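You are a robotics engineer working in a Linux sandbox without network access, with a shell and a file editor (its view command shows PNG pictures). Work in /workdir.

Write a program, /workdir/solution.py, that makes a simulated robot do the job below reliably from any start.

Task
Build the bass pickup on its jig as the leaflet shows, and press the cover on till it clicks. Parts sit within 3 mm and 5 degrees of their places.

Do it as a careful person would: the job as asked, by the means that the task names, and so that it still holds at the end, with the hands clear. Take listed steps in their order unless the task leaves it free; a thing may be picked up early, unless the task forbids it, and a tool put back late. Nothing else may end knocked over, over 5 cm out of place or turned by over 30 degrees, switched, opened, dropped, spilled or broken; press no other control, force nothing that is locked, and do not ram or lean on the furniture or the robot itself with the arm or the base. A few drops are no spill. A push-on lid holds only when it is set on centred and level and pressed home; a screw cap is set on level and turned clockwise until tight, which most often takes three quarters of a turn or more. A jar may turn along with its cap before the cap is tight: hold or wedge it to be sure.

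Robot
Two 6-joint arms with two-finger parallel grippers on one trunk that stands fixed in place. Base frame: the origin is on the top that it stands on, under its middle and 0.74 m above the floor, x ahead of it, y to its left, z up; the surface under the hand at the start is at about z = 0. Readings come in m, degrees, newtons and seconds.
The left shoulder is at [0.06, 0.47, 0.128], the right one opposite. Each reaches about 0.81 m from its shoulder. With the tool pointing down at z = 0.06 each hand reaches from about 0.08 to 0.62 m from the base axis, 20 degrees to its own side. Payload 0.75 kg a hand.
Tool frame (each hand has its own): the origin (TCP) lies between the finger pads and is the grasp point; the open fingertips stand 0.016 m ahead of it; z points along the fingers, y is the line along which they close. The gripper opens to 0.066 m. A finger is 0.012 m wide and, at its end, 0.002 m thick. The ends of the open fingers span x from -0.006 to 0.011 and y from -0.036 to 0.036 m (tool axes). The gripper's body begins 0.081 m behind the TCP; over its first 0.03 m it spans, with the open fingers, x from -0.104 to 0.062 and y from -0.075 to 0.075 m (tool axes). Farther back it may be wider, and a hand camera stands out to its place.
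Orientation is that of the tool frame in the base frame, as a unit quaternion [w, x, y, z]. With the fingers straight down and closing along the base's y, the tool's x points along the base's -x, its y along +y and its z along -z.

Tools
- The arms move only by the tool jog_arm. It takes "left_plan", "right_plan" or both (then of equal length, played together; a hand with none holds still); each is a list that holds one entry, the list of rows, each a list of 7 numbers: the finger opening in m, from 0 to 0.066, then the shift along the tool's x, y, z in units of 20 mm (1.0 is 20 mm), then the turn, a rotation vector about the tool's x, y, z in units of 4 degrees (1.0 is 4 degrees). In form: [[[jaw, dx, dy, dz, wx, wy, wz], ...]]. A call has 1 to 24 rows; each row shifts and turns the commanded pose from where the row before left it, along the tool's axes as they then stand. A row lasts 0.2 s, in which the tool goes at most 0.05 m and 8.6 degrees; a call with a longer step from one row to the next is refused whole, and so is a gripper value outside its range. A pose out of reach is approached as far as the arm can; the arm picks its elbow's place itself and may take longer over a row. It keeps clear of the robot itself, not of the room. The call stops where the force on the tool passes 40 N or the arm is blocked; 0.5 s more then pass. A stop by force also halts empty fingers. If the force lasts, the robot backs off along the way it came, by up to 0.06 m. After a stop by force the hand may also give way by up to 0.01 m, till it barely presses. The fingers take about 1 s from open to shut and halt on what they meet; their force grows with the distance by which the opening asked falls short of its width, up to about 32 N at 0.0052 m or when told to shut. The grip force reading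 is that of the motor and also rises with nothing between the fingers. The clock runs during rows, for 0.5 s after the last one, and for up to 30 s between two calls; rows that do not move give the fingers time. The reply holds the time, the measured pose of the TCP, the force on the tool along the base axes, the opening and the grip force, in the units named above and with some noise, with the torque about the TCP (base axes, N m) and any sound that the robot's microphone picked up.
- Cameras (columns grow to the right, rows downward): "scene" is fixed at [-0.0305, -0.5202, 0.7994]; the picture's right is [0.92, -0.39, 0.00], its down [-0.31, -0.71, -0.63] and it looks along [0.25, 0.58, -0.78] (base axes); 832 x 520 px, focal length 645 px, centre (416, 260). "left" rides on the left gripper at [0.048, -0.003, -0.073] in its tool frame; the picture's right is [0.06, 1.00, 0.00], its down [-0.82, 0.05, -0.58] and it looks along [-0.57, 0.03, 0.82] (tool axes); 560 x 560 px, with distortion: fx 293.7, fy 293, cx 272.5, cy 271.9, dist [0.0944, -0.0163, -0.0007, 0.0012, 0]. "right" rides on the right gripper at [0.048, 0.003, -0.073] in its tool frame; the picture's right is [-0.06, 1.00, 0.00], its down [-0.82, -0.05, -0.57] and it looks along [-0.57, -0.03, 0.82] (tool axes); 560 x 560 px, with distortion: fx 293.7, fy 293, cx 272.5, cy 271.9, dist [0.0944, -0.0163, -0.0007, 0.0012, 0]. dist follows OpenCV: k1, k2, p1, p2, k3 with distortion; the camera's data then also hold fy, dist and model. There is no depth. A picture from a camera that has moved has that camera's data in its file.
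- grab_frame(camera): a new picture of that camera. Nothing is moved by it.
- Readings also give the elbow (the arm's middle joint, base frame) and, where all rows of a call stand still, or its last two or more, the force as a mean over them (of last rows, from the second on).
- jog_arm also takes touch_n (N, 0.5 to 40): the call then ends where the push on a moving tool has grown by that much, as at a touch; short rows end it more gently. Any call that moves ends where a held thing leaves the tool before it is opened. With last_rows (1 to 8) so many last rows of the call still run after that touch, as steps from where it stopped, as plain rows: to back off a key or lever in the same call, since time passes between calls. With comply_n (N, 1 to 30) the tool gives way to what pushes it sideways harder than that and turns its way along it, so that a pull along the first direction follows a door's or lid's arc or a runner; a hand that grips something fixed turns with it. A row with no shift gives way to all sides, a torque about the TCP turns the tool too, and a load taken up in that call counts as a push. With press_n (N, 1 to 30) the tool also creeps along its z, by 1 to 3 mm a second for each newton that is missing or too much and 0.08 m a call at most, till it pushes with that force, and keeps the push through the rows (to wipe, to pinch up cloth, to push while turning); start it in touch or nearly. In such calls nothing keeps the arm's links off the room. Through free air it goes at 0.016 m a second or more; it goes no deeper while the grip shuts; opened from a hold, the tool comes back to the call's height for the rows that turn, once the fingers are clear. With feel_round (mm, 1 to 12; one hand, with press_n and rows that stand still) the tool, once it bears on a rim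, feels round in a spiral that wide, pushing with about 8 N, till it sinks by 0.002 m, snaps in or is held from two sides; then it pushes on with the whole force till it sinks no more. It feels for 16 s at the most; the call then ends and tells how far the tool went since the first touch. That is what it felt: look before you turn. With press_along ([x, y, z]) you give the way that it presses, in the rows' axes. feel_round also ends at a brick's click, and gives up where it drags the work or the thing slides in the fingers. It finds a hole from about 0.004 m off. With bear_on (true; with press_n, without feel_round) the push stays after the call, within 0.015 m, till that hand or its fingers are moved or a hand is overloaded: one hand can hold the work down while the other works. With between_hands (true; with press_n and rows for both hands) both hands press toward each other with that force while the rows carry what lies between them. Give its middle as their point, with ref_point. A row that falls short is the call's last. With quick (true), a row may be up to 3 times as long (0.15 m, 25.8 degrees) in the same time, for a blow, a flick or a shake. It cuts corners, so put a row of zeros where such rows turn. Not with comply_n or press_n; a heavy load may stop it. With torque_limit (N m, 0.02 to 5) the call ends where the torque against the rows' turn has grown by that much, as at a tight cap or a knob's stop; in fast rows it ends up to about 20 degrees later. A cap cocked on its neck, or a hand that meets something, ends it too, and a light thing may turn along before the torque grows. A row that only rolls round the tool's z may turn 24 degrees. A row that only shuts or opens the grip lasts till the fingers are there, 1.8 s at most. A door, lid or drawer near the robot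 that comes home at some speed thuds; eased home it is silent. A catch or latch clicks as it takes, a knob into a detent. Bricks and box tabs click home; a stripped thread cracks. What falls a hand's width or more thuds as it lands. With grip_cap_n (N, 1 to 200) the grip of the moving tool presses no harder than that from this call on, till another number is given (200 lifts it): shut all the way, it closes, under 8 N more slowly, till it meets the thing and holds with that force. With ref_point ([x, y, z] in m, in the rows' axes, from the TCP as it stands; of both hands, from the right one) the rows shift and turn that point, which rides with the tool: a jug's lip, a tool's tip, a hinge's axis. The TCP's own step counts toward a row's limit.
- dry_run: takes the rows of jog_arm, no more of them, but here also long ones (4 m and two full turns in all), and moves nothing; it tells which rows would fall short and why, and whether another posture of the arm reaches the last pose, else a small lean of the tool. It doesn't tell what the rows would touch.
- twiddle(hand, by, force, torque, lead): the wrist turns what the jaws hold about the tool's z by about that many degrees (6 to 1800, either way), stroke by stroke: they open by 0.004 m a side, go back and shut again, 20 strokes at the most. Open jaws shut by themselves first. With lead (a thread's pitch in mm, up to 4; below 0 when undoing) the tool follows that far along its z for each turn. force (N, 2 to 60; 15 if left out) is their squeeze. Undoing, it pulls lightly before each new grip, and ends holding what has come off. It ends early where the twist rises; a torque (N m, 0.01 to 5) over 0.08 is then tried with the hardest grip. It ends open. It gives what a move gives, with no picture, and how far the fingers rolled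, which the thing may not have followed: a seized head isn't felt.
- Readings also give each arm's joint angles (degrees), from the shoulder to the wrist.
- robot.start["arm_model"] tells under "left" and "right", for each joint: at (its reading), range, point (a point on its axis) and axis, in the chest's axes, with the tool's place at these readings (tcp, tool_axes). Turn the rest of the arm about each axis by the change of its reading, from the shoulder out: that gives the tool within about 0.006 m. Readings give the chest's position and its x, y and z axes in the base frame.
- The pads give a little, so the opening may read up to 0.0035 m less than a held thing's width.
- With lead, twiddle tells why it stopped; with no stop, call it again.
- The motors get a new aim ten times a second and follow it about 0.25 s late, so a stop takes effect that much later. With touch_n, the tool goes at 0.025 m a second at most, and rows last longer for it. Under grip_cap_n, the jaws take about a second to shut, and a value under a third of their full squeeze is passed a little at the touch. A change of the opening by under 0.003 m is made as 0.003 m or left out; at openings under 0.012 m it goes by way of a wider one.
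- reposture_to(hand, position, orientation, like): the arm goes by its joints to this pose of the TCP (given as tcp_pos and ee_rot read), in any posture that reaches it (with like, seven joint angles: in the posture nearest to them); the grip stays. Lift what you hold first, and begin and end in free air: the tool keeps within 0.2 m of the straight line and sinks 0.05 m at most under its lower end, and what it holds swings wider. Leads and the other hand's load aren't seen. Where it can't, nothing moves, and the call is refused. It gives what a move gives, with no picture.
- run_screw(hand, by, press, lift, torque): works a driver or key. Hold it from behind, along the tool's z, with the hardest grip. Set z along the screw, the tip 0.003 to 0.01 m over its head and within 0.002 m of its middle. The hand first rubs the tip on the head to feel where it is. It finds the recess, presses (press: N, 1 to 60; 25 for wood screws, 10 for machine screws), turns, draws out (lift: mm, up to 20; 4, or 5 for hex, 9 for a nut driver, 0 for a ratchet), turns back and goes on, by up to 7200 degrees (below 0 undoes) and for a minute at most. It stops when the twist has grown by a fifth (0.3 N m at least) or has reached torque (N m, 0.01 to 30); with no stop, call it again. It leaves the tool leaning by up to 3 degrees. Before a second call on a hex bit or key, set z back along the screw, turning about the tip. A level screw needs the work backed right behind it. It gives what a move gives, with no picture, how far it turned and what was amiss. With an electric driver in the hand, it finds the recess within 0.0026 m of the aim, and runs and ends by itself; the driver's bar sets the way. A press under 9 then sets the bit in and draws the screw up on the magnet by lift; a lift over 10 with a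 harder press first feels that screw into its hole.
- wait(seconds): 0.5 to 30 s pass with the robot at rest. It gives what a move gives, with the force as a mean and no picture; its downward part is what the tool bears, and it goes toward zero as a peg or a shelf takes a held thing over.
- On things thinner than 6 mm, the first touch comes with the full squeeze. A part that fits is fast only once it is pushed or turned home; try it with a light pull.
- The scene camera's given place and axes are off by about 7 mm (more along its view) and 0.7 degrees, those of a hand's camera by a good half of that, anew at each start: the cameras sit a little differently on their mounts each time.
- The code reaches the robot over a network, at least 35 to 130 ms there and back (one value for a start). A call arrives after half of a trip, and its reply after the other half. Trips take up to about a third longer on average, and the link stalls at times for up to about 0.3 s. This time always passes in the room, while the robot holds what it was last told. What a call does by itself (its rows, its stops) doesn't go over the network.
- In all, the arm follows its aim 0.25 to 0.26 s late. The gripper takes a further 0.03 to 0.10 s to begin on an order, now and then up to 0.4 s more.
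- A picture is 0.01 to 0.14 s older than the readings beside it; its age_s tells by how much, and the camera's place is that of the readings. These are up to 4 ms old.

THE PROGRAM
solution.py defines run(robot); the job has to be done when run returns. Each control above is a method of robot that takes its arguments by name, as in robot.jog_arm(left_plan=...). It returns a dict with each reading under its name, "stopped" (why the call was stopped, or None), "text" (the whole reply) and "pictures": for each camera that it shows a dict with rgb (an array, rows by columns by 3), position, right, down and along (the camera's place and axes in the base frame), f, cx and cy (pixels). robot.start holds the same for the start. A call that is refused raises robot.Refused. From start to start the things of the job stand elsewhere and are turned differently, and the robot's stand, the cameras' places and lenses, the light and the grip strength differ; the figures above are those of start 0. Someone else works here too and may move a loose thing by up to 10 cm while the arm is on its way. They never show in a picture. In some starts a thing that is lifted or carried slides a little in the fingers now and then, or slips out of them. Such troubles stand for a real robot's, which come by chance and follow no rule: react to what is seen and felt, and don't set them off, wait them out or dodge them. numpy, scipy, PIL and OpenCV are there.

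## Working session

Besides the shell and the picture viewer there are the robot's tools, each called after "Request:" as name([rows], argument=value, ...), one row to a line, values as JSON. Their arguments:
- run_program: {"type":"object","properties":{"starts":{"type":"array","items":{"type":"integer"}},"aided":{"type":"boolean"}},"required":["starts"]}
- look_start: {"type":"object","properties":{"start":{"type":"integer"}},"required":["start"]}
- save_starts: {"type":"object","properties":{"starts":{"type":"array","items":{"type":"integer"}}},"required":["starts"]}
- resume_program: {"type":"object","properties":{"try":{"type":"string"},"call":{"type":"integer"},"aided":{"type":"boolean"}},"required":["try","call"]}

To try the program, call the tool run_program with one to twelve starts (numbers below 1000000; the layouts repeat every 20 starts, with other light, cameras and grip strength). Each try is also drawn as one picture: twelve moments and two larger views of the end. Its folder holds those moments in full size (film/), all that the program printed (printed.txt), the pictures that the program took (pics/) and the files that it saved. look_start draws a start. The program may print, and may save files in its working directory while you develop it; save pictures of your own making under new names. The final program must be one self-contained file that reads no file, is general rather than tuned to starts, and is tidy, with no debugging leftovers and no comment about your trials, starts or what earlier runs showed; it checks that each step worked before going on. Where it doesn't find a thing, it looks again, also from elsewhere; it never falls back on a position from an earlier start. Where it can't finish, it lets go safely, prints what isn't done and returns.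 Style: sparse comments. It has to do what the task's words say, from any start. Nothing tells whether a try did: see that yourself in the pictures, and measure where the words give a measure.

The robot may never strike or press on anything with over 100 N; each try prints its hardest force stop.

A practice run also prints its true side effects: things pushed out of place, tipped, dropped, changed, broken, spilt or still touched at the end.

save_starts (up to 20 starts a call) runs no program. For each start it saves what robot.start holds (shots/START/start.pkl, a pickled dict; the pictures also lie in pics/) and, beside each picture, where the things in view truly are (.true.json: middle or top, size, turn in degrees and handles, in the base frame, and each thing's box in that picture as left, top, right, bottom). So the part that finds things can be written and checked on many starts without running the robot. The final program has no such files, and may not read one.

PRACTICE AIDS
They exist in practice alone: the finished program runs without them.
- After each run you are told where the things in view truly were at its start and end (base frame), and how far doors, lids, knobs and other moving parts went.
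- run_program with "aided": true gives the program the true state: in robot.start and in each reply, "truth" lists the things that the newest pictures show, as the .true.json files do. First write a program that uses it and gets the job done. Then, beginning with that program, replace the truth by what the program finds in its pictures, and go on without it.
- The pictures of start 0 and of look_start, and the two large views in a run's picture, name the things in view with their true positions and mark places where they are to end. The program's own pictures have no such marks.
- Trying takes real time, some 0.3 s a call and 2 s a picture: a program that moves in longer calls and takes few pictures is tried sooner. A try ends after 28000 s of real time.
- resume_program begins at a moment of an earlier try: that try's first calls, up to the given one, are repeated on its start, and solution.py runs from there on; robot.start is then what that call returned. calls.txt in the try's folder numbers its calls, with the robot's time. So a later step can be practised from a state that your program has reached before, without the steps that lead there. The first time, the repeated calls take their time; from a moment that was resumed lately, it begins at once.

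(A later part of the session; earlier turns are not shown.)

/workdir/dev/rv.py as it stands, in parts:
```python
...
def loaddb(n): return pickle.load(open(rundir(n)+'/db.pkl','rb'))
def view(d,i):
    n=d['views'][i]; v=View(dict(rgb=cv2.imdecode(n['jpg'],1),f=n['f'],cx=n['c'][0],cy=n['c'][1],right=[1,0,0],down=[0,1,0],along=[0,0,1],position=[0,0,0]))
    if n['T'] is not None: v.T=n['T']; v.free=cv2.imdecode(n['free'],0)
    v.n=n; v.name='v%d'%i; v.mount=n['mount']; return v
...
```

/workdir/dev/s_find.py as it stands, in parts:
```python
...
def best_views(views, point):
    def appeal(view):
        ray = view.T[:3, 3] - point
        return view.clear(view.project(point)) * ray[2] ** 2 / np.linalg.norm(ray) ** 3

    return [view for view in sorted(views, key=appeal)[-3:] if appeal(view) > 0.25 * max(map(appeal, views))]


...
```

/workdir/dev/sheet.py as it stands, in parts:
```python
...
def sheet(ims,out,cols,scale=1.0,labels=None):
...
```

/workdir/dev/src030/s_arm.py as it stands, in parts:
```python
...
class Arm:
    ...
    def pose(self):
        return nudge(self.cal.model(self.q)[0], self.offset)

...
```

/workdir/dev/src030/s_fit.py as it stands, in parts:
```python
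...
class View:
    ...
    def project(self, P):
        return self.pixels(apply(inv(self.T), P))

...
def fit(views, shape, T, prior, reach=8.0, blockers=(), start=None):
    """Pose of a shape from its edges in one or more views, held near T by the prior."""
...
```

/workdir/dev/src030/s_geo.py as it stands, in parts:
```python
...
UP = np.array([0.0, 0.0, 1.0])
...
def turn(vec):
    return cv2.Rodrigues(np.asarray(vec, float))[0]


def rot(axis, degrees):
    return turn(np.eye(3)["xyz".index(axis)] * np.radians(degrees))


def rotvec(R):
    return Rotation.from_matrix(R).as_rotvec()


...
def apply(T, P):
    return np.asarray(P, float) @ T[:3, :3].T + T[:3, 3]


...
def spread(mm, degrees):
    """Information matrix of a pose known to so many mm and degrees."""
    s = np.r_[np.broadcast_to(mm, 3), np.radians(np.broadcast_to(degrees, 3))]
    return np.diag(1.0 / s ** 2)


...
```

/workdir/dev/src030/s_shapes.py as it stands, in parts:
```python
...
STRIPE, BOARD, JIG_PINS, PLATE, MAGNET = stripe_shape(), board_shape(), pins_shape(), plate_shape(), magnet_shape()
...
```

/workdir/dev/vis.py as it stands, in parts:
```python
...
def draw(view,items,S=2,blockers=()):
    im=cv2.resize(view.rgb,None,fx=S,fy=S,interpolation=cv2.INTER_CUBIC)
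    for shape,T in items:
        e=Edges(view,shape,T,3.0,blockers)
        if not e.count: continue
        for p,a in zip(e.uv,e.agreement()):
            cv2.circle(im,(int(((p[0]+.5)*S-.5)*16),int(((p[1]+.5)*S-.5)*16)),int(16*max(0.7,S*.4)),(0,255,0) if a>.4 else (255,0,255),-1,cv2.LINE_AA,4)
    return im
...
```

```bash
cd /workdir/dev; cat s_kin.py s_arm.py x6.py
```

```text
from s_geo import *
# ---- kinematics


def swing(axis, a, b):
    """Angle about the axis that takes direction a to direction b."""
    return np.arctan2(axis @ cross(a, b), a @ b - (a @ axis) * (b @ axis))


class Chain:
    """Kinematics of one arm in the base frame."""

    def __init__(self, start, side):
        model = start["arm_model"][side]
        moving = [i for i, a in enumerate(model["axis"]) if np.any(a)]
        chest = np.array(start["chest position"])
        self.moving, self.zero = moving, np.radians(model["at"])[moving]
        self.range = np.radians(model["range"])[moving]
        self.points = (np.array(model["point"])[moving] + chest) * 1000.0
        self.axes = unit(np.array(model["axis"])[moving])
        u, _, v = np.linalg.svd(np.array(model["tool_axes"]).T)
        self.tool = pose((np.array(model["tcp"]) + chest) * 1000.0, u @ v)
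        self.shoulder = self.points[1]
        self.wrist = apply(inv(self.tool), self.points[4])

    def joints(self, q):
        """Tool pose, and each joint's axis and a point on it."""
        R, t, axes, points = np.eye(3), np.zeros(3), np.empty((6, 3)), np.empty((6, 3))
        for j, (a, p, d) in enumerate(zip(self.axes, self.points, q - self.zero)):
            axes[j], points[j] = R @ a, R @ p + t
            R = R @ turn(a * d)
            t = points[j] - R @ p
        return pose(t, R) @ self.tool, axes, points

    def forward(self, q):
        return self.joints(q)[0]

    def load(self, q):
        """Gravity's torque on each joint, up to a factor."""
        T, axes, points = self.joints(q)
        masses = ((points[2], 0.6, 2), (points[4], 0.5, 3), (apply(T, (0, 0, -105)), 0.7, 6))
        torque = np.zeros(6)
        for at, mass, carried_by in masses:
            torque[:carried_by] -= mass * (cross(at - points, UP) * axes).sum(1)[:carried_by] / 1000.0
        return torque

    def solve(self, T, near):
        """Joint angles of a tool pose, elbow up, or None where it is out of reach."""
        a, p, d = self.axes, self.points, np.zeros(6)
        reach, upper, fore = apply(T, self.wrist) - p[1], p[2] - p[1], p[4] - p[2]
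        bend = (reach @ reach - upper @ upper - fore @ fore) / (2 * np.linalg.norm(upper) * np.linalg.norm(fore))
        if abs(bend) > 0.995:
            return None
        now = swing(a[2], upper, fore)
        d[2] = np.sign(now) * np.arccos(bend) - now
        d[0] = swing(a[0], upper + fore, reach)
        R = turn(a[0] * d[0])
        d[1] = swing(a[1], upper + turn(a[2] * d[2]) @ fore, R.T @ reach)
        rest = (R @ turn(a[1] * d[1]) @ turn(a[2] * d[2])).T @ T[:3, :3] @ self.tool[:3, :3].T
        last, now = rest @ a[5], swing(a[4], a[3], a[5])
        d[4] = np.sign(now) * np.arccos(np.clip(a[3] @ last, -1, 1)) - now
        d[3] = swing(a[3], turn(a[4] * d[4]) @ a[5], last)
        rest = (turn(a[3] * d[3]) @ turn(a[4] * d[4])).T @ rest
        d[5] = swing(a[5], a[4], rest @ a[4])
        q = near + (self.zero + d - near + np.pi) % (2 * np.pi) - np.pi
        got, axes, points = self.joints(q)
        return q + np.linalg.lstsq(twists(axes, points, got[:3, 3]), gap(T, got), rcond=1e-5)[0]


def twists(axes, points, at):
    return np.vstack([cross(axes, at - points).T, axes.T])
from s_cal import *
from s_shapes import *
from dbg import *  #DBG
# ---- arms

WAIST_LIMIT = np.radians(76.6)
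SAG = np.radians([0, -1.7, -1.8, 0, 0, 0])
FRICTION = np.radians([0.3, 0.52, 0.33, 0.15, 0.15, 0.2])
HAND_BALLS = np.array([(-4, 34, -64, 155), (-4, -34, -64, 155), (9, 13, -8, 122), (9, -13, -8, 122)])


class Trouble(Exception):
    """A step that went wrong and may be tried again."""


def lever(p):
    """Takes a nudge about the point p to the same motion about the origin."""
    A = np.eye(6)
    A[:3, 3:] = cross(p, np.eye(3)).T
    return A


class Arm:
    """One arm with its camera. Poses are those of the tool in the board frame."""

    def __init__(self, robot, side):
        self.robot, self.side, self.chain = robot, side, Chain(robot.start, side)
        self.mount = inv(self.chain.tool) @ View(robot.start["pictures"][side]).read
        self.cal, self.offset, self.heard = Calibration(self.chain, np.zeros(3)), np.zeros(6), ""
        self.read(robot.start)
        self.lag = np.c_[SAG, FRICTION, np.zeros(6)]
        self.lag_cov = np.tile(np.diag(np.radians([0.3, 0.15, 0.1]) ** 2), (6, 1, 1))
        self.jaw, self.command, self.synced, self.parked = 66.0, self.command_for(self.q, self.q), False, False
        self.berth = 0.0

    def read(self, reply):
        w, x, y, z = reply[self.side + "_ee_rot"]
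        T = pose(np.array(reply[self.side + "_tcp_pos"]) * 1000.0, Rotation.from_quat([x, y, z, w]).as_matrix())
        rough = np.radians(reply[self.side + "_joint angles"])[self.chain.moving]
        exact = self.chain.solve(T, rough)
        self.q = rough if exact is None or np.abs(exact - rough).max() > 0.02 else exact
        self.width, self.reply = reply[self.side + "_grip_width"] * 1000.0, reply
        self.heard += str(reply.get("heard", ""))

    def call(self, control, **arguments):
        try:
            self.read(control(**arguments))
        except self.robot.Refused as refusal:
            self.command, self.synced = self.q.copy(), False
            raise Trouble("a move was refused: %s" % refusal)

    @property
    def pose(self):
        return nudge(self.cal.model(self.q)[0], self.offset)

    def joints_for(self, T):
        return self.cal.readings(nudge(T, -self.offset), self.chain.zero * [1, 1, 1, 0, 1, 0])

    def off_foot(self, T):
        """How far the hand, read at T, stays off the foot of its own arm."""
        return (np.linalg.norm(apply(T, HAND_BALLS[:, :3]) - np.r_[self.chain.shoulder[:2], 38], axis=1) - HAND_BALLS[:, 3]).min() - self.berth

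    def sync(self):
        """Makes the commanded pose known again."""
        T = self.chain.forward(self.command)
        x, y, z, w = Rotation.from_matrix(T[:3, :3]).as_quat().tolist()
        like = np.zeros(7)
        like[self.chain.moving] = np.degrees(self.command)
        self.call(self.robot.reposture_to, hand=self.side, position=(T[:3, 3] / 1000).tolist(), orientation=[w, x, y, z], like=like.tolist())
        self.synced = True
        note_move(self, "sync")  #DBG

    def send(self, commands, **options):
        """Plays joint commands, one a row. Tells whether all of them ran."""
        rows, last = [], self.chain.forward(self.command)
        for q in commands:
            T = self.chain.forward(np.r_[min(q[0], WAIST_LIMIT), q[1:]])
            step = inv(last) @ T
            rows.append([self.jaw / 1000, *(step[:3, 3] / 20).tolist(), *(np.degrees(rotvec(step[:3, :3])) / 4).tolist()])
            last = T
        for k in range(0, len(rows), 24):
            self.call(self.robot.jog_arm, **{self.side + "_plan": [rows[k:k + 24]]}, **options)
            reply, q = self.reply, commands[min(k + 23, len(rows) - 1)]
            self.command = np.r_[min(q[0], WAIST_LIMIT), q[1:]]
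            note_move(self, options)  #DBG
            if reply["stopped"] or any("out of reach" in key for key in reply):
                log("STOP", self.side, reply["stopped"], [v for k, v in reply.items() if "out of reach" in k])  #DBG
                self.command, self.synced = self.q.copy(), False
                self.berth += 5.0 * (self.off_foot(self.chain.forward(self.q)) < 30)
                return False
        return True

    def glide(self, corners, mm=35.0, degrees=7.0, rest=1, **options):
        """Plays a path of joint commands in rows no longer than given."""
        commands, last = [], self.command
        for q in corners:
            d = gap(self.chain.forward(q), self.chain.forward(last))
            n = int(max(np.linalg.norm(d[:3]) / mm, np.degrees(np.linalg.norm(d[3:])) / degrees, np.degrees(np.abs(q - last).max()) / degrees)) + 1
            commands += [last + (q - last) * (k + 1) / n for k in range(n)]
            last = q
        return self.send(commands + [last] * rest, **options)

    def command_for(self, q, coming_from):
        """The command that makes the joints come to rest at q against gravity and friction."""
        way = np.clip((q - coming_from) / np.radians(0.15), -1, 1)
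        return q + (self.lag * np.c_[self.chain.load(q), way, np.ones(6)]).sum(1)

    def learn_lag(self, moved):
        """Refines sag and friction from a free move whose last stretch turned the joints so far."""
        terms = np.c_[self.chain.load(self.q), np.sign(moved), np.ones(6)]
        for j in np.flatnonzero(np.abs(moved) > np.radians(0.25)):
            h, P = terms[j], self.lag_cov[j]
            miss = self.command[j] - self.q[j] - h @ self.lag[j]
            gain = P @ h / (h @ P @ h + np.radians(0.17) ** 2)
            self.lag[j] += gain * np.clip(miss, -0.007, 0.007)
            P += np.diag([0, 0, np.radians(0.02) ** 2]) - np.outer(gain, h @ P)

    def route(self, start, end):
        """Joint readings along a way on which the wrist goes straight and the fingertips rise evenly."""
        ends = [self.chain.forward(q) for q in (start, end)]
        a, b = (np.r_[apply(T, self.chain.wrist)[:2], apply(T, TIP)[2]] for T in ends)
        n = int(max(np.linalg.norm(b - a) / 30, np.degrees(np.abs(end - start).max()) / 6.5)) + 1
        way = []
        for t in np.arange(1, n + 1) / n:
            q = start + (end - start) * t
            R = self.chain.forward(q)[:3, :3]
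            straight = self.chain.solve(pose(a + (b - a) * t - np.r_[R[:2] @ self.chain.wrist, R[2] @ TIP], R), q)
            way.append(q if straight is None else straight)
        return way

    def move(self, *poses, mm=35.0, rest=1, jaw=None, free=True):
        self.jaw = self.jaw if jaw is None else jaw
        commands, last = [], self.q
        for T in poses:
            commands += commands[-1:]
            goal = self.joints_for(T)
            if goal is None:
                raise Trouble("a pose is out of reach")
            way = self.route(last, goal)
            if mm < 7:
                commands.append(self.command_for(last, 2 * last - way[0]))
            for q in way:
                commands.append(self.command_for(q, last))
                moved, last = q - last, q
        if not self.glide(commands, mm, rest=rest):
            raise Trouble("the %s arm was stopped" % self.side)
        if free:
            self.learn_lag(moved)

    def settle(self, T, side=0.8, height=1.0, tries=6, points=(TIP,)):
        """Aims again until these points of the tool are near enough to where T has them."""
        for _ in range(tries):
            d = apply(T, points) - apply(self.pose, points)
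            log("   settle", d.ravel())  #DBG
            if np.hypot(d[:, 0], d[:, 1]).max() < side and np.abs(d[:, 2]).max() < height:
                return True
            self.move(T, mm=6.0, rest=0)
        return False

    def grip(self, opening, **options):
        self.jaw = opening
        self.send([self.command] * 2, **options)

    def picture(self):
        view = View(self.robot.grab_frame(camera=self.side)["pictures"][self.side])
        note_picture(self, view)  #DBG
        return view

    def find_fingers(self, view):
        """Learns how the camera sits on its mount from the fingers' dark outline."""
        view, outline, shape, best = copy.copy(view), copy.copy(view), fingers_shape(self.width), None
        grey = view.img.max(2)
        outline.img = np.dstack([np.maximum(grey, 1.4 * np.percentile(grey[len(grey) // 2:], 25) + 5)] * 3)
        view.T = outline.T = self.mount
        ray = unit(TIP - self.mount[:3, 3])
        for depth in (0, -7, 7, -14, 14, -21, 21):
            for aside in (0, -5, 5):
                found = fit(outline, shape, pose(), spread(6, 0.3), 25, start=pose(ray * depth + [0, aside, 0]))
                found = fit(view, shape, pose(), spread(6, 0.3), 4, start=found.T)
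                best = found if best is None or found.score > best.score else best
            if best.score > 0.93:
                break
        log(self.side, "fingers", best.score, gap(inv(best.T) @ self.mount, self.mount) * DEG)  #DBG
        if best.score > 0.82:
            self.mount = inv(best.T) @ self.mount
        return best.score > 0.82

    def mask_fingers(self, view):
        hidden, view.whole = np.zeros_like(view.free), view.free.copy()
        for side in (-1, 1):
            for points in (FINGER, KNUCKLE):
                uv = view.pixels(apply(inv(self.mount), finger(points, side, self.width)))
                cv2.fillPoly(hidden, [np.round(np.clip(uv, -5000, 5000)).astype(np.int32)], 255)
        view.free[cv2.dilate(hidden, np.ones((7, 7), np.uint8)) > 0] = 0

    def locate(self, view, blockers=(), tries=1, shape=BOARD):
        """Finds where the picture was taken from by the board's edges, and learns from it. Returns how well they match."""
        tool, cov = self.cal.predict(self.q)
        view.T, A = tool @ self.mount, lever(tool[:3, 3])
        cov = A @ cov @ A.T
        doubt = np.sqrt(np.trace(cov[3:, 3:])) * view.f
        rng, best = np.random.default_rng(0), None
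        for k in range(tries):
            start = nudge(pose(), np.linalg.cholesky(cov) @ rng.normal(size=6) * (0.7 if k else 0))
            found = fit(view, shape, pose(), np.linalg.inv(cov), np.clip(3 * doubt, 5, 25), blockers, start)
            best = found if best is None or found.score * found.count > best.score * best.count else best
        good = best.score > 0.5 and best.count > 40
        if good:
            view.T = inv(best.T) @ view.T
            self.cal.learn(self.q, inv(best.T) @ tool, A.T @ best.info @ A)
        self.offset = gap(view.T @ inv(self.mount), self.cal.model(self.q)[0])
        log("  look", self.side, view.name, round(best.score, 2), best.count, gap(view.T @ inv(self.mount), tool) * DEG)  #DBG
        note_pose(view)  #DBG
        return best.score * good

    def look(self, blockers=(), tries=1):
        view = self.picture()
        self.mask_fingers(view)
        view.located = self.locate(view, blockers, tries)
        return view


Plain = Job


class Job(Plain):
    """fault injection: lets parts fall on the way"""

    def put(self, arm, goals, seat=None):
        if not hasattr(self, "rng"):
            self.rng = np.random.default_rng(int(np.asarray(self.robot.start["pictures"]["left"]["rgb"], np.int64).sum()))
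            self.todo = {0, 1, int(self.rng.integers(2, 4)), int(self.rng.integers(4, 8)), int(self.rng.integers(8, 12)), 12}
        if seat is not None and SEATS.index(seat) in self.todo:
            self.todo.remove(SEATS.index(seat))
            goal, stop = self.way_down(arm, goals)
            f = self.rng.uniform(0, 0.15) if self.rng.random() < 0.3 else self.rng.uniform(0.1, 1.0)
            a, b = arm.pose, goal @ inv(self.hold)
            T = nudge(a, gap(b, a) * f * [1, 1, 0, 1, 1, 1])
            T = raised(T, self.room().top + 14 - (T @ self.hold)[2, 3])
            self.go(arm, T)
            log("INJECT", self.held.kind, f, (arm.pose @ self.hold)[:3, 3])
            arm.grip(min(arm.width + 6, 66)); arm.grip(0)
            self.troubles -= 1
            raise Trouble("injected slip")
        return Plain.put(self, arm, goals, seat)
```

```bash
cd /workdir/dev; cat rv.py; cat t17.py; cat t6.py; ./trb 031 | cut -c1-220 | head -90
```

```text
"""view loader for db.pkl"""
from s_arm import *
import s_shapes as SH, glob, sys
from sheet import sheet
from vis import draw, rectify
def rundir(n):
    n=str(n).split('_'); return sorted(glob.glob('/workdir/runs/%03d_start%s'%(int(n[0]),n[1] if n[1:] else '*')))[0]
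def loaddb(n): return pickle.load(open(rundir(n)+'/db.pkl','rb'))
def view(d,i):
    n=d['views'][i]; v=View(dict(rgb=cv2.imdecode(n['jpg'],1),f=n['f'],cx=n['c'][0],cy=n['c'][1],right=[1,0,0],down=[0,1,0],along=[0,0,1],position=[0,0,0]))
    if n['T'] is not None: v.T=n['T']; v.free=cv2.imdecode(n['free'],0)
    v.n=n; v.name='v%d'%i; v.mount=n['mount']; return v
def show(d,ids,cols=3,S=1,crop=None,over=True,out='/workdir/dev/a.png'):
    ims=[]
    for i in ids:
        v=view(d,i); im=draw(v,[(getattr(SH,k),T) for k,T in v.n['items']] if over else [],S)
        if crop: im=im[int(crop[2]*S):int(crop[3]*S),int(crop[0]*S):int(crop[1]*S)]
        ims.append(im)
    sheet(ims,out,cols,labels=list(ids))
if __name__=='__main__':
    a=sys.argv; o=dict(x.split('=') for x in a[2:] if '=' in x)
    show(loaddb(a[1]),[int(x) for x in a[2:] if '=' not in x],int(o.get('c',3)),float(o.get('s',1)),eval(o.get('crop','None')),int(o.get('o',1)))
from rv import *
# crops round a board point: RUN x y z t0 t1 [half px] [zoom]
d=loaddb(sys.argv[1]); P=np.array(list(map(float,sys.argv[2:5]))); lo,hi=map(float,sys.argv[5:7]); h=int(sys.argv[7]) if sys.argv[7:] else 70; S=float(sys.argv[8]) if sys.argv[8:] else 2
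ims=[];lab=[]
for i,n in enumerate(d['views']):
    if lo<=n['t']<=hi and n['T'] is not None:
        v=view(d,i); c=v.project(P)
        if not (0<c[0]<560 and 0<c[1]<560): continue
        im=cv2.copyMakeBorder(draw(v,[],1),h,h,h,h,0); x,y=int(c[0]),int(c[1])
        ims.append(cv2.resize(im[y:y+2*h,x:x+2*h],None,fx=S,fy=S,interpolation=cv2.INTER_CUBIC)); lab.append(i)
sheet(ims[:18],'a.png',min(6,len(ims)),labels=lab[:18])
from t5 import *
for r in (sys.argv[1:] or RUNS):
    V,T,j=load(r); L=find_leaflet(V); t=time.time()
    if r=='15_27': V=V[:1]+V[6:]
    known=[Part(k,pose(RESTS[k])) for k in RESTS]
    for p in known: f=measure(V,p,blockers([])); p.T,p.score=f.T,f.score
    F=detect(V,known,[(L,*LEAFLET.boxes[0])]+standins(j),(-210,-400),(280,330),LEVELS[:2]); print(r,'%.0fs'%(time.time()-t),)
    used=[]; good=[];bad=[]
    for p in F:
        m=[u for u in T if u['name']==NAME[p.kind] and np.linalg.norm(u['c']-p.centre)<8]
        tag='%s%s %.2f/%.2f'%(p.kind[:3],'' if p.upright else '_',p.match,p.score)+(str(p.colour) if p.kind=='pole' else '')
        if m: used.append(m[0])
        if m and p.upright and p.score>.57 and (p.kind!='pole' or p.colour[2]>.95): pass
        elif m: good.append(tag+' e%.1f'%np.linalg.norm(m[0]['c']-p.centre)+(' t%.0f/%d'%(np.degrees(np.arccos(np.abs(p.T[2,:3]).max())),m[0]['tilt']) if p.kind=='cover' else ''))
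        else: bad.append(tag+str(np.round(p.centre).astype(int)))
    print('  ok',' | '.join(good)); print('  false',' | '.join(bad)); print('  missed',[(u['name'],u['c'],u['tilt']) for u in T if u['name'] in('pole piece','pickup coil','pickup cover') and not any(u is x for x in used)])
== *ls: cannot access '/workdir/runs/0*031_start*': No such file or directory
grep: /dbg.txt: No such file or directory
```

```bash
cd /workdir/dev; for r in 02 03; do for d in ../runs/${r}*; do grep -H -E "slipped|not where" $d/dbg.txt 2>/dev/null | grep -v 031_ | cut -c1-150; done; done | head -60; cat dbg.py; cat lg trb
```

```text
../runs/023_start62/dbg.txt: 290.2 TROUBLE the coil is not where it should be
../runs/023_start69/dbg.txt: 739.9 TROUBLE the pole is not where it should be
../runs/023_start69/dbg.txt: 788.1 TROUBLE the pole is not where it should be
../runs/026_start84/dbg.txt: 170.2 TROUBLE the coil is not where it should be
../runs/026_start84/dbg.txt: 218.2 TROUBLE the coil is not where it should be
../runs/028_start113/dbg.txt: 270.2 TROUBLE the pole is not where it should be
../runs/028_start113/dbg.txt: 477.0 TROUBLE the pole is not where it should be
../runs/029_start106/dbg.txt: 676.2 TROUBLE the pole is not where it should be
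../runs/029_start106/dbg.txt:1249.7 TROUBLE the pole is not where it should be
../runs/029_start106/dbg.txt:1352.8 TROUBLE the pole is not where it should be
../runs/030_start116/dbg.txt: 170.2 TROUBLE the coil is not where it should be
../runs/030_start116/dbg.txt: 422.5 TROUBLE the pole is not where it should be
import numpy as np, cv2, pickle
np.set_printoptions(suppress=True, linewidth=200, precision=2)
DEG = np.array([1, 1, 1, 57.3, 57.3, 57.3])
DB = dict(moves=[], views=[], text=[], t=0.0)
def log(*a):
    s = "%6.1f " % DB["t"] + " ".join("%.2f" % x if isinstance(x, (float, np.floating)) else str(x) for x in a)
    DB["text"].append(s)
    if DB.get("echo"): print(s)
    else:
        with open("dbg.txt", "a") as f: f.write(s + "\n")
def note_move(arm, tag):
    r = arm.reply; DB["t"] = r.get("time", 0)
    DB["moves"].append(dict(side=arm.side, t=DB["t"], q=arm.q.copy(), cmd=arm.command.copy(), synced=arm.synced, tag=tag, width=arm.width, jaw=arm.jaw, force=r.get(arm.side + "_force"), mean=r.get(arm.side + "_mean force")))
    extra = [k for k in r if not k.startswith(("left", "right", "chest")) and k not in ("stopped", "time", "text", "pictures", "truth", "stops so far")]
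    if extra: log("   reply:", [(k, r[k]) for k in extra])
def note_picture(arm, view):
    view.name = "v%d" % len(DB["views"])
    DB["views"].append(dict(side=arm.side, q=arm.q.copy(), width=arm.width, f=view.f, c=view.c, t=DB["t"], mount=arm.mount.copy(), T=None, items=[], jpg=cv2.imencode(".jpg", view.rgb, [1, 97, cv2.IMWRITE_JPEG_SAMPLING_FACTOR, cv2.IMWRITE_JPEG_SAMPLING_FACTOR_444])[1]))
    view.note = DB["views"][-1]
def note_pose(view):
    view.note["T"] = view.T.copy(); view.note["free"] = cv2.imencode(".png", view.free)[1]
def note_item(view, shape, T):
    import sys
    G = sys.modules["s_shapes"].__dict__ if "s_shapes" in sys.modules else globals()
    if hasattr(view, "note"): view.note["items"].append(([k for k, v in G.items() if v is shape and k.isupper()][0], T.copy()))
def dump():
    pickle.dump(DB, open("db.pkl", "wb"))
import time as _time
class Timed:
    def __init__(self, robot): self.__dict__.update(robot=robot, spent={}, t0=_time.time())
    def __getattr__(self, name):
        f = getattr(self.robot, name)
        if name not in ("jog_arm", "grab_frame", "reposture_to", "wait", "dry_run"): return f
        def g(*a, **k):
            t = _time.time()
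            try: return f(*a, **k)
            finally: self.spent[name] = self.spent.get(name, 0) + _time.time() - t
        return g
    def report(self): log("REAL", round(_time.time() - self.t0), {k: round(v) for k, v in self.spent.items()}, "cpu", round(_time.process_time()))
#!/bin/bash
# lg RUN_START [t0 t1] : filtered log;  lg RUN_START s : summary
f=$(ls -d /workdir/runs/0*${1%_*}_start${1#*_})/dbg.txt
if [ "$2" = s ]; then grep -v "  look\|settle\|  lower\|  held\|  see\|bearer\|  grip\|before release True\|inspect\|fingers" $f | cut -c1-${3:-110}
else cut -c1-150 $f | awk -v a=${2:-0} -v b=${3:-9999} '$1>=a && $1<=b' | grep -v "${4:-  look\|settle}"; fi
#!/bin/bash
# tr RUN : troubles and retries of all starts in a run
for d in /workdir/runs/0*$1_start*; do s=${d##*start}; echo "== $s"; ./lg $1_$s s ${2:-130} | grep -v "^ *[0-9.]* PLAN\|reply\|STOCK"; done
```

```bash
cd /workdir/dev; ./trb 31 170 | head -120; ls ../runs | tail -30; grep -l "slipped" ../runs/*/dbg.txt
```

```text
== 120
  78.8 INJECT baseplate 0.88 [-5.55 26.1  53.7 ]
  82.5 TROUBLE injected slip
 151.7 INJECT magnet 0.56 [12.78 92.81 58.17]
 154.1 TROUBLE injected slip
 207.4   hooked [-0.37  0.03 -0.12  0.06  0.05 -0.01] [0.05 5.5  0.  ]
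 279.4 TROUBLE the magnet is not where it should be
 394.8 TROUBLE no magnet is to be found
 538.1   hooked [ 1.16  5.9  15.36  2.07 -0.94  0.35] [-0.22 -5.5  -0.  ]
 595.1   hooked [-0.49  7.97 14.97  1.66 -0.69  0.37] [-0.06 -5.5  -0.  ]
 604.2 TROUBLE the magnet is not where it should be
 689.0 TROUBLE no magnet is to be found
 781.9 TROUBLE no magnet is to be found
 878.2 TROUBLE no magnet is to be found
 977.2 TROUBLE no magnet is to be found
1070.5 TROUBLE no magnet is to be found
1163.0 TROUBLE no magnet is to be found
1257.7 TROUBLE no magnet is to be found
1353.6 TROUBLE no magnet is to be found
1447.3 TROUBLE no magnet is to be found
1540.5 TROUBLE no magnet is to be found
1573.9 REAL 2843 {'reposture_to': 5, 'jog_arm': 1420, 'grab_frame': 291} cpu 699
== 121
  75.4 INJECT baseplate 0.11 [-40.07 185.43  51.72]
  78.2 TROUBLE injected slip
 136.8 INJECT magnet 0.63 [12.43 75.34 58.6 ]
 139.2 TROUBLE injected slip
 214.4   before release False [-0.28  0.42  3.01  2.75 -0.53 -0.52] [1.56 4.45]
 242.4   before release False [ 0.55  0.94  2.61  1.68 -0.06  0.48] [1.73 3.49]
 267.7   before release False [ 1.12 -0.6   1.91  2.6   0.22  0.38] [0.55 3.28]
 292.4   before release False [ 0.5   0.91  3.2   0.54  0.19 -0.21] [2.92 3.48]
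 322.1 TROUBLE the magnet would not go in
 375.2 TROUBLE the magnet is not where it should be
 473.2 INJECT coil 0.49 [27.22 56.51 58.43]
 475.8 TROUBLE injected slip
 586.5 INJECT pole 0.85 [ 15.45 -41.89  64.96]
 588.9 TROUBLE injected slip
 798.9 INJECT pole 0.23 [-22.64  94.66  67.91]
 801.3 TROUBLE injected slip
 923.5 TROUBLE the pole can't be set down as it is held
1084.8 TROUBLE no pole is to be found
1169.0 TROUBLE no pole is to be found
1251.5 TROUBLE no pole is to be found
1335.8 TROUBLE no pole is to be found
1422.4 TROUBLE no pole is to be found
1532.5 TROUBLE the pole is not where it should be
1640.7 TROUBLE the pole is not where it should be
1721.5 TROUBLE no pole is to be found
1805.7 TROUBLE no pole is to be found
1920.7 TROUBLE the pole is not where it should be
1924.7 REAL 3119 {'reposture_to': 5, 'jog_arm': 1997, 'grab_frame': 411} cpu 455
== 131
  74.0 INJECT baseplate 0.12 [-40.97 181.45  51.39]
  76.7 TROUBLE injected slip
 142.4 INJECT magnet 0.82 [ 7.3  39.01 55.99]
 144.9 TROUBLE injected slip
 228.3 TROUBLE no magnet is to be found
 364.3 TROUBLE the magnet is not where it should be
 387.6 TROUBLE the magnet is not where it should be
 471.4 TROUBLE no magnet is to be found
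 568.6 TROUBLE no magnet is to be found
 663.7 TROUBLE no magnet is to be found
 758.7 TROUBLE no magnet is to be found
 894.9 TROUBLE the magnet is not where it should be
 979.2 TROUBLE no magnet is to be found
1075.6 TROUBLE no magnet is to be found
1172.5 TROUBLE no magnet is to be found
1269.7 TROUBLE no magnet is to be found
1366.6 TROUBLE no magnet is to be found
1399.6 REAL 2560 {'reposture_to': 4, 'jog_arm': 1286, 'grab_frame': 299} cpu 561
== 139
  79.7 INJECT baseplate 0.85 [-7.39 32.66 52.95]
  82.5 TROUBLE injected slip
 144.5 INJECT magnet 0.13 [ 25.48 180.2   57.54]
 146.9 TROUBLE injected slip
 227.4 TROUBLE no magnet is to be found
 355.3 TROUBLE the magnet is not where it should be
 472.1 INJECT coil 0.14 [100.36 -39.16  60.24]
 474.6 TROUBLE injected slip
 590.7 INJECT pole 0.49 [  25.01 -125.85   67.2 ]
 592.9 TROUBLE injected slip
 803.5 INJECT pole 0.00 [-143.12 -162.62   70.26]
 805.9 TROUBLE injected slip
 839.8   press [ 0.17  1.66 -6.11  0.48 -0.16 -0.12] [-0.7, -0.9, 5.1]
 853.5 TROUBLE the pole is not where it should be
 972.0 INJECT cover 0.41 [  74.33 -119.07   68.35]
 974.9 TROUBLE injected slip
1046.6   press [ 1.04  0.21  0.86  1.21 -0.52  0.05] [-3.2, -11.8, 31.4]
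1060.0 TROUBLE the cover did not click
1102.2   press [ 0.11  0.9  -0.48  1.34 -0.4  -0.02] [-4.7, -10.9, 29.6]
1112.4 REAL 2012 {'reposture_to': 10, 'jog_arm': 1328, 'grab_frame': 238} cpu 234
026_start84
026_start85
026_start87
027_start85
028_start104
028_start105
028_start109
028_start113
029_start100
029_start101
029_start102
029_start103
029_start106
029_start107
029_start108
029_start110
030_start111
030_start112
030_start114
030_start115
030_start116
030_start117
030_start118
030_start119
030_start126
030_start127
031_start120
031_start121
031_start131
031_start139
```

```bash
cd /workdir/dev; python t17.py 31_120 14 94 25 150 215 110 1.3; cp a.png m0.png; python t17.py 31_131 0 37 38 140 230 110 1.3; cp a.png m1.png; python t17.py 31_139 26 190 22 145 230 110 1.3; cp a.png m2.png; grep -h -B3 -A6 "hed\|left the tool\|leaves" ../runs/02[0-9]_start{70,85,104}/dbg.txt | cut -c1-160 | head -60
```

```text
 387.8   grip coil 20.50 [0.54 0.21 0.82]
 387.8   look left v60 0.89 96 [ 0.08  0.26 -0.32  0.02  0.    0.03]
 387.8   held coil 0.97 0.97 204 [ 0.09 -0.02  0.04  0.2   0.03  0.08]
 391.5    reply: [('stopped in row 6 (left hand)', 'the held thing left the tool; the commanded pose is now the measured one')]
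 391.5 STOP left stopped in row 6 (left hand): the held thing left the tool; the commanded pose is now the measured one []
 391.5 TROUBLE the left arm was stopped
 399.4   look left v61 0.92 360 [ 0.69  0.19  0.65 -0.11 -0.01  0.08]
 401.1   look left v62 0.96 169 [ 0.65  0.05 -0.35 -0.13 -0.11 -0.01]
 403.0   look left v63 0.94 445 [ 0.43  0.27  0.66 -0.09 -0.06  0.08]
 405.3   look left v64 0.94 523 [ 0.59 -0.02  0.67 -0.04 -0.05  0.18]
 407.4   look left v65 0.94 190 [ 0.63  0.51  0.05 -0.01 -0.02  0.14]
--
 143.4   grip coil 20.50 [-0.22  1.   -1.18]
 143.4   look left v31 0.73 191 [ 0.37  0.15  0.01  0.02 -0.02  0.04]
 143.4   held coil 0.97 0.97 199 [ 0.31  0.01  0.12 -0.01  0.17 -0.27]
 147.3    reply: [('stopped in row 5 (left hand)', 'the held thing left the tool; the commanded pose is now the measured one')]
 147.3 STOP left stopped in row 5 (left hand): the held thing left the tool; the commanded pose is now the measured one []
 147.3 TROUBLE the left arm was stopped
 155.9   look left v32 0.95 222 [ 0.26  0.11  0.46  0.02 -0.1   0.03]
 157.7   look left v33 0.96 132 [ 0.3   0.21  0.73 -0.06 -0.08 -0.02]
 159.7   look left v34 0.90 422 [ 0.33  0.23  0.28 -0.14 -0.08 -0.08]
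 162.4   look left v35 0.93 494 [ 0.31  0.07  0.5  -0.08  0.07  0.07]
 164.2   look left v36 0.96 125 [ 0.1   0.42  0.46  0.06 -0.06 -0.03]
--
 625.7   grip cover 50.00 [ 0.04 -0.3  -1.13]
 625.7   look right v131 0.89 39 [ 0. -0.  0. -0. -0.  0.]
 625.7   held cover 0.85 0.85 249 [ 0.08  0.02 -0.1  -0.05 -0.01 -0.07]
 629.3    reply: [('stopped in row 6 (right hand)', 'the held thing left the tool; the commanded pose is now the measured one')]
 629.3 STOP right stopped in row 6 (right hand): the held thing left the tool; the commanded pose is now the measured one []
 629.3 TROUBLE the right arm was stopped
 638.7   look right v132 0.86 448 [ 0.27 -0.3  -0.16 -0.05 -0.02 -0.03]
 640.3   look right v133 0.92 292 [ 0.27 -0.17 -0.26 -0.05 -0.04 -0.02]
 642.1   look right v134 0.81 614 [ 0.25  0.09  0.05 -0.09  0.06 -0.04]
 644.0   look right v135 0.78 587 [-0.04 -0.63 -0.01 -0.02 -0.04  0.03]
 645.9   look right v136 0.77 172 [ 0.24 -0.61 -0.38 -0.14 -0.02 -0.05]
```

View /workdir/dev/m0.png

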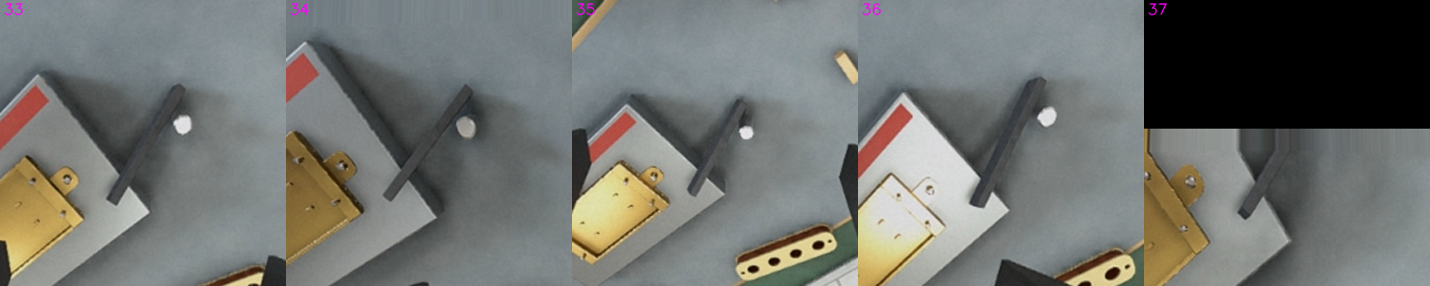

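View /workdir/dev/m1.png

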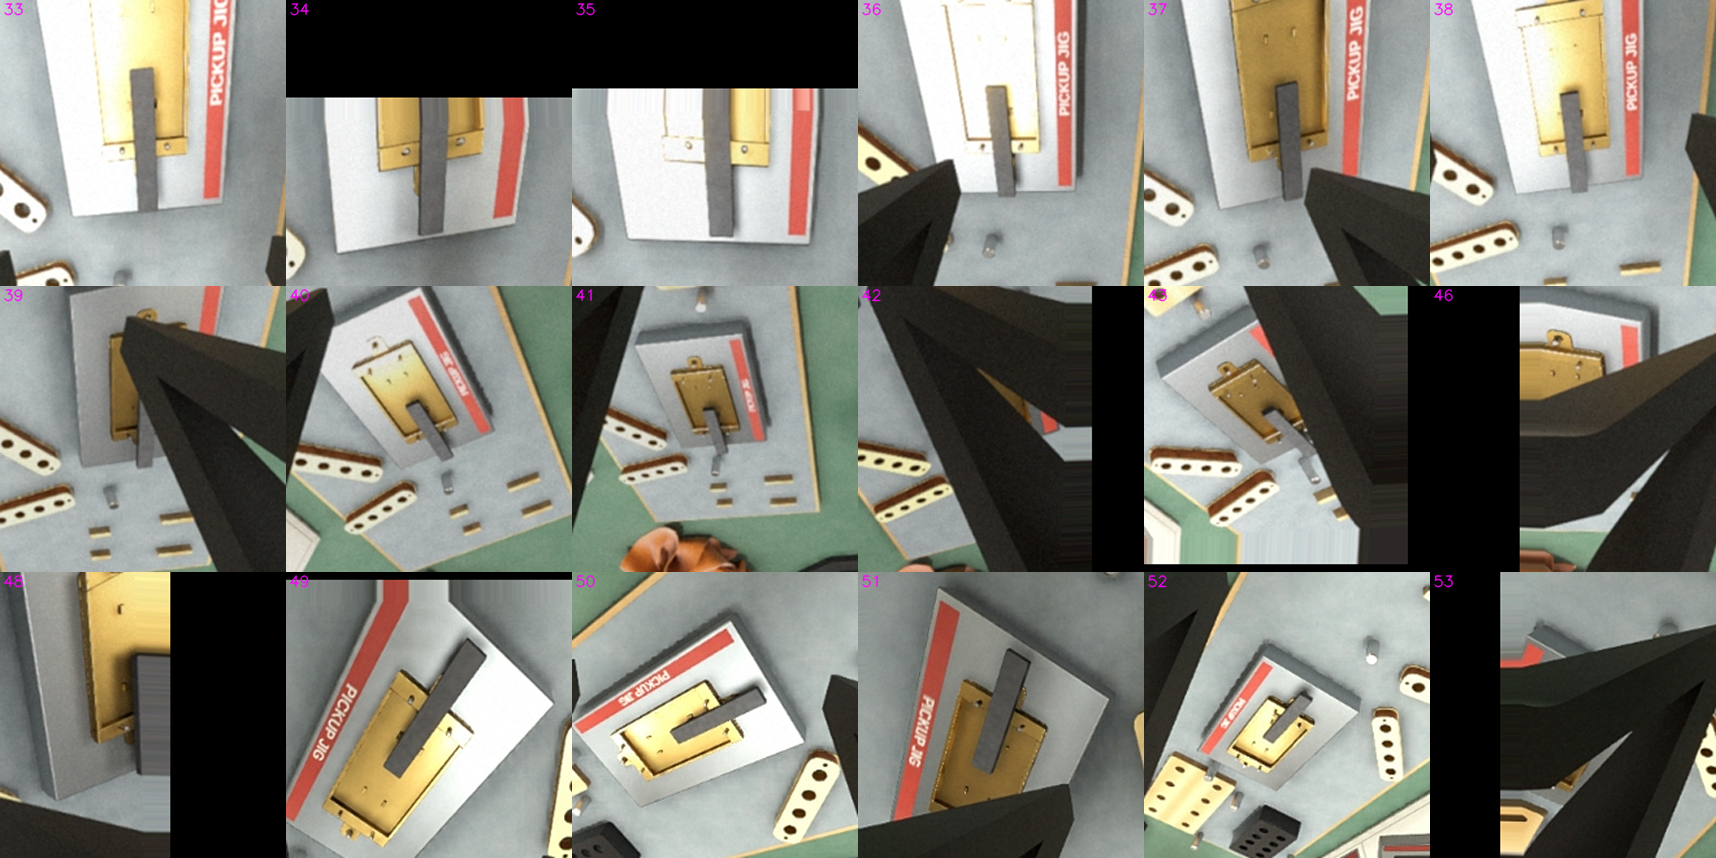

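View /workdir/dev/m2.png

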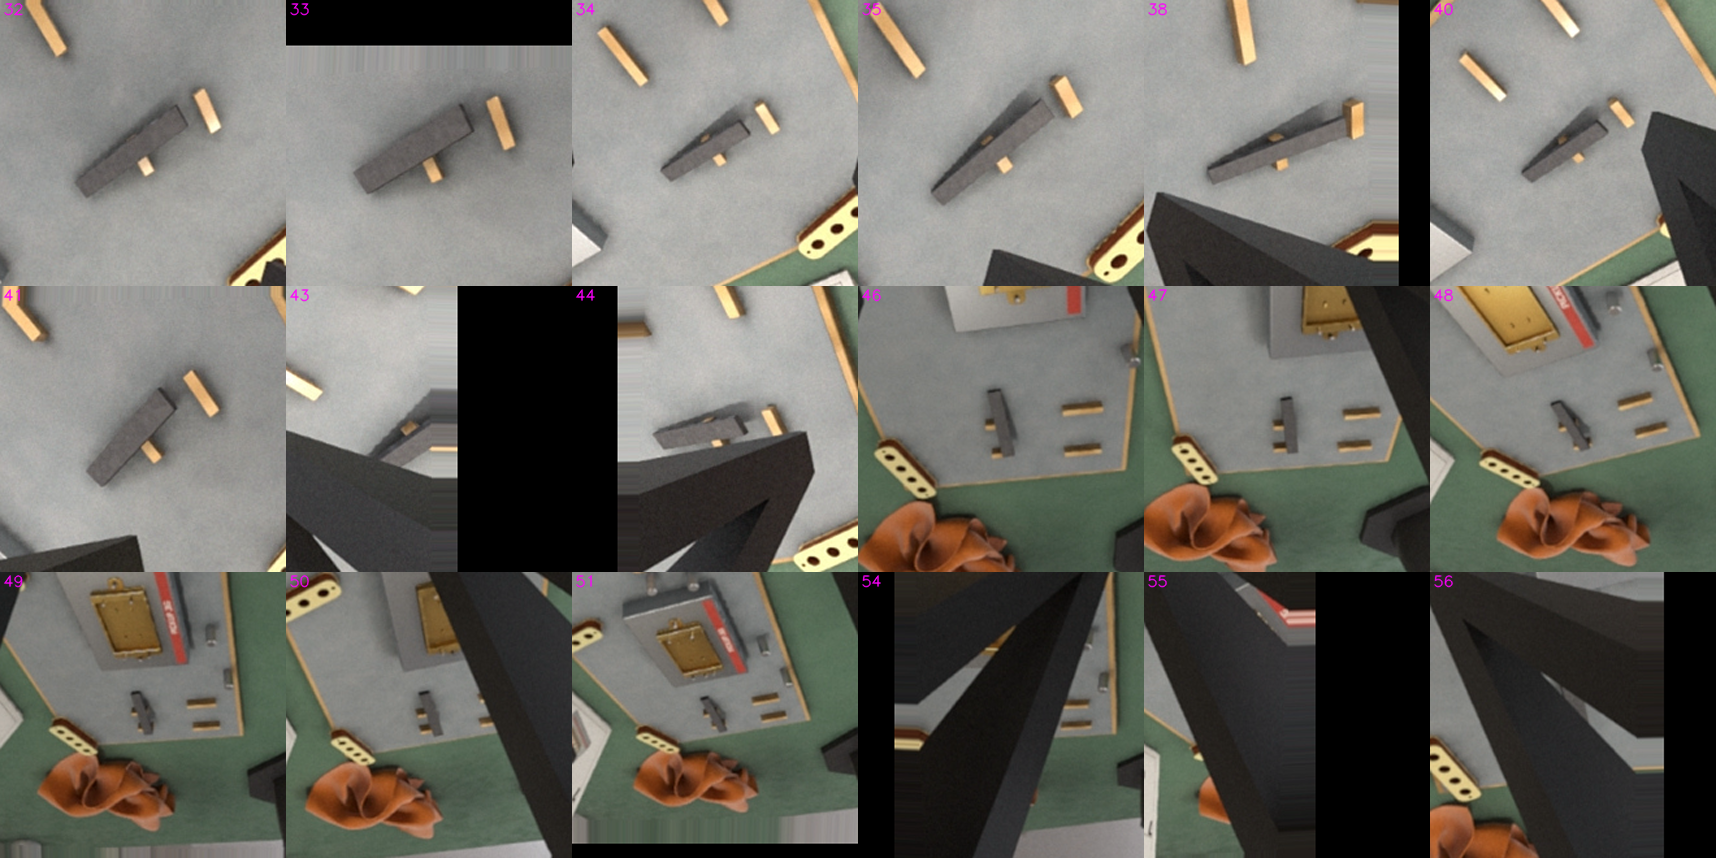

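```bash
cd /workdir/dev; cat > t22.py <<'EOF'
from rv import *
from s_find import *
CASES={'31_120':(154,175,(14,94,30)),'31_131':(145,165,(0,37,40)),'31_139':(147,165,(26,180,22)),'31_121':(139,160,(12,90,18))}
for r,(t0,t1,at) in CASES.items():
    d=loaddb(r); V=[view(d,i) for i,n in enumerate(d['views']) if t0<=n['t']<=t1 and n['T'] is not None][:5]
    res=[]
    B=best_views(V,np.array(at,float))
    for dx in (-10,0,10):
      for dy in (-12,0,12):
        for yaw in (-15,0,15):
          for tip in (-15,0,15):
            T=pose(np.array(at)+[dx,dy,-2],rot('z',yaw)@rot('x',tip))
            f=fit(B,MAGNET,T,spread(8,12),12,[(BOARD,pose())]); res.append(f)
    res.sort(key=lambda f:-f.score)
    print(r,[v.name for v in V],[v.name for v in B])
    for f in res[:3]: print('  %.2f'%f.score,f.count,f.T[:3,3],np.degrees(rotvec(f.T[:3,:3])),'all %.2f'%fit(V,MAGNET,f.T,spread(3,5),4,[(BOARD,pose())]).score)
EOF
time python t22.py; grep -h STOCK ../runs/031_start{120,121,131,139}/dbg.txt | grep -o "^ *[0-9.]* STOCK\|('magnet[^)]*)" | paste -s | fold -w 200 | head -20
```

```text
31_120 ['v33', 'v34', 'v35', 'v36', 'v37'] ['v36', 'v34', 'v33']
  0.47 300 [13.81 92.1  26.82] [-30.09  36.4    3.84] all 0.42
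  0.47 228 [ 10.67 104.7   20.31] [-31.04  37.53   3.29] all 0.40
  0.41 161 [21.88 82.41 18.53] [-20.08  33.79  12.8 ] all 0.29
31_131 ['v33', 'v34', 'v35', 'v36', 'v37'] ['v34', 'v33', 'v35']
  0.89 231 [-0.24 37.23 38.66] [ 0.12 -0.71 -0.17] all 0.86
  0.89 231 [-0.18 37.24 38.7 ] [ 0.24 -1.68 -0.1 ] all 0.86
  0.89 231 [-0.26 37.24 38.45] [ 0.89 -0.81 -0.21] all 0.86
31_139 ['v32', 'v33', 'v34', 'v35', 'v36'] ['v35', 'v33', 'v32']
  0.64 311 [ 26.04 180.6   20.9 ] [12.65 -3.91  3.2 ] all 0.64
  0.61 311 [ 26.33 180.62  21.56] [13.28 -9.65  2.25] all 0.64
  0.58 312 [ 25.05 180.64  22.23] [13.53  4.93  4.32] all 0.60
31_121 ['v32', 'v33', 'v34', 'v35', 'v36'] ['v35', 'v33', 'v32']
  0.59 84 [12.01 88.96  3.32] [24.83 12.49  2.03] all 0.63
  0.56 89 [11.67 87.71  6.22] [19.23 19.45  2.97] all 0.62
  0.49 190 [ 9.89 86.27 11.94] [ 5.48 21.04 -4.4 ] all 0.50
  47.7 STOCK	('magnet', [31, 205, 24], '', 0.75)	  95.8 STOCK	('magnet', [31, 205, 24], '', 0.75)	 168.1 STOCK	('magnet', [103, -46, 15], '', 0.61)	 323.6 STOCK	 394.8 STOCK	
 486.6 STOCK	('magnet', [101, -271, 15], '', 0.61)	 618.0 STOCK	 689.0 STOCK	 781.9 STOCK	 878.2 STOCK	 977.2 STOCK	1070.5 STOCK	1163.0 STOCK	1257.7 STOCK	1353.6 STOCK	
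1447.3 STOCK	1540.5 STOCK	  47.7 STOCK	('magnet', [30, 205, 23], '', 0.71)	  91.2 STOCK	('magnet', [30, 205, 23], '', 0.71)	 153.2 STOCK	('magnet', [14, 77, 34], '', 0.54)	
 390.7 STOCK	('magnet', [111, 46, 16], '', 0.85)	 489.5 STOCK	 602.4 STOCK	 814.4 STOCK	1084.8 STOCK	1169.0 STOCK	1251.5 STOCK	1335.8 STOCK	1422.4 STOCK	1507.0 STOCK	
1545.1 STOCK	1612.8 STOCK	1653.2 STOCK	1721.5 STOCK	1805.7 STOCK	1891.7 STOCK	  45.9 STOCK	('magnet', [30, 205, 24], '', 0.74)	  89.6 STOCK	('magnet', [30, 205, 24], '', 0.
74)	 159.0 STOCK	 228.3 STOCK	 327.7 STOCK	('magnet', [73, 386, 2], '', 0.6)	 377.3 STOCK	('magnet', [41, 480, 3], '', 0.71)	 402.4 STOCK	 471.4 STOCK	 568.6 STOCK	
 663.7 STOCK	 758.7 STOCK	 858.9 STOCK	('magnet', [72, 386, 2], '', 0.59)	 908.5 STOCK	 979.2 STOCK	1075.6 STOCK	1172.5 STOCK	1269.7 STOCK	1366.6 STOCK	  47.0 STOCK	
('magnet', [31, 206, 23], '', 0.67)	  96.0 STOCK	('magnet', [31, 206, 23], '', 0.67)	 160.7 STOCK	 227.4 STOCK	 321.9 STOCK	('magnet', [34, 202, 13], '', 0.51)	 368.4 STOCK	
('magnet', [26, 180, 23], '', 0.62)	 488.3 STOCK	 607.0 STOCK	 820.8 STOCK	 865.5 STOCK	 989.6 STOCK
real	0m15.288s
user	0m12.584s
sys	0m0.272s
```

```bash
cd /workdir/dev; cat > t23.py <<'EOF'
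from rv import *
from s_find import *
def crops(V,T,h=80,S=2.2,shape=MAGNET):
    ims=[]
    for v in V:
        c=v.project(apply(T,UP*2))
        if not (0<c[0]<560 and 0<c[1]<560): continue
        im=draw(v,[(shape,T)],S); H=int(h*S); im=cv2.copyMakeBorder(im,H,H,H,H,0); x,y=int(c[0]*S),int(c[1]*S)
        ims.append(im[y:y+2*H,x:x+2*H])
    return ims
if __name__=='__main__':
    ims=[]
    for r,t0,t1,T in (('31_139',147,165,pose((26.04,180.6,20.9),turn(np.radians([12.65,-3.9,3.2])))),('31_121',139,160,pose((14,77,32))),('31_139',10,47,pose((30.8,205.6,21)))):
        d=loaddb(r); V=[view(d,i) for i,n in enumerate(d['views']) if t0<=n['t']<=t1 and n['T'] is not None]
        V=best_views(V,T[:3,3])+[V[1]]
        ims+=crops(V,T)[:4]
    sheet(ims,'a.png',4)
EOF
python t23.py
```

```text
(no output)
```

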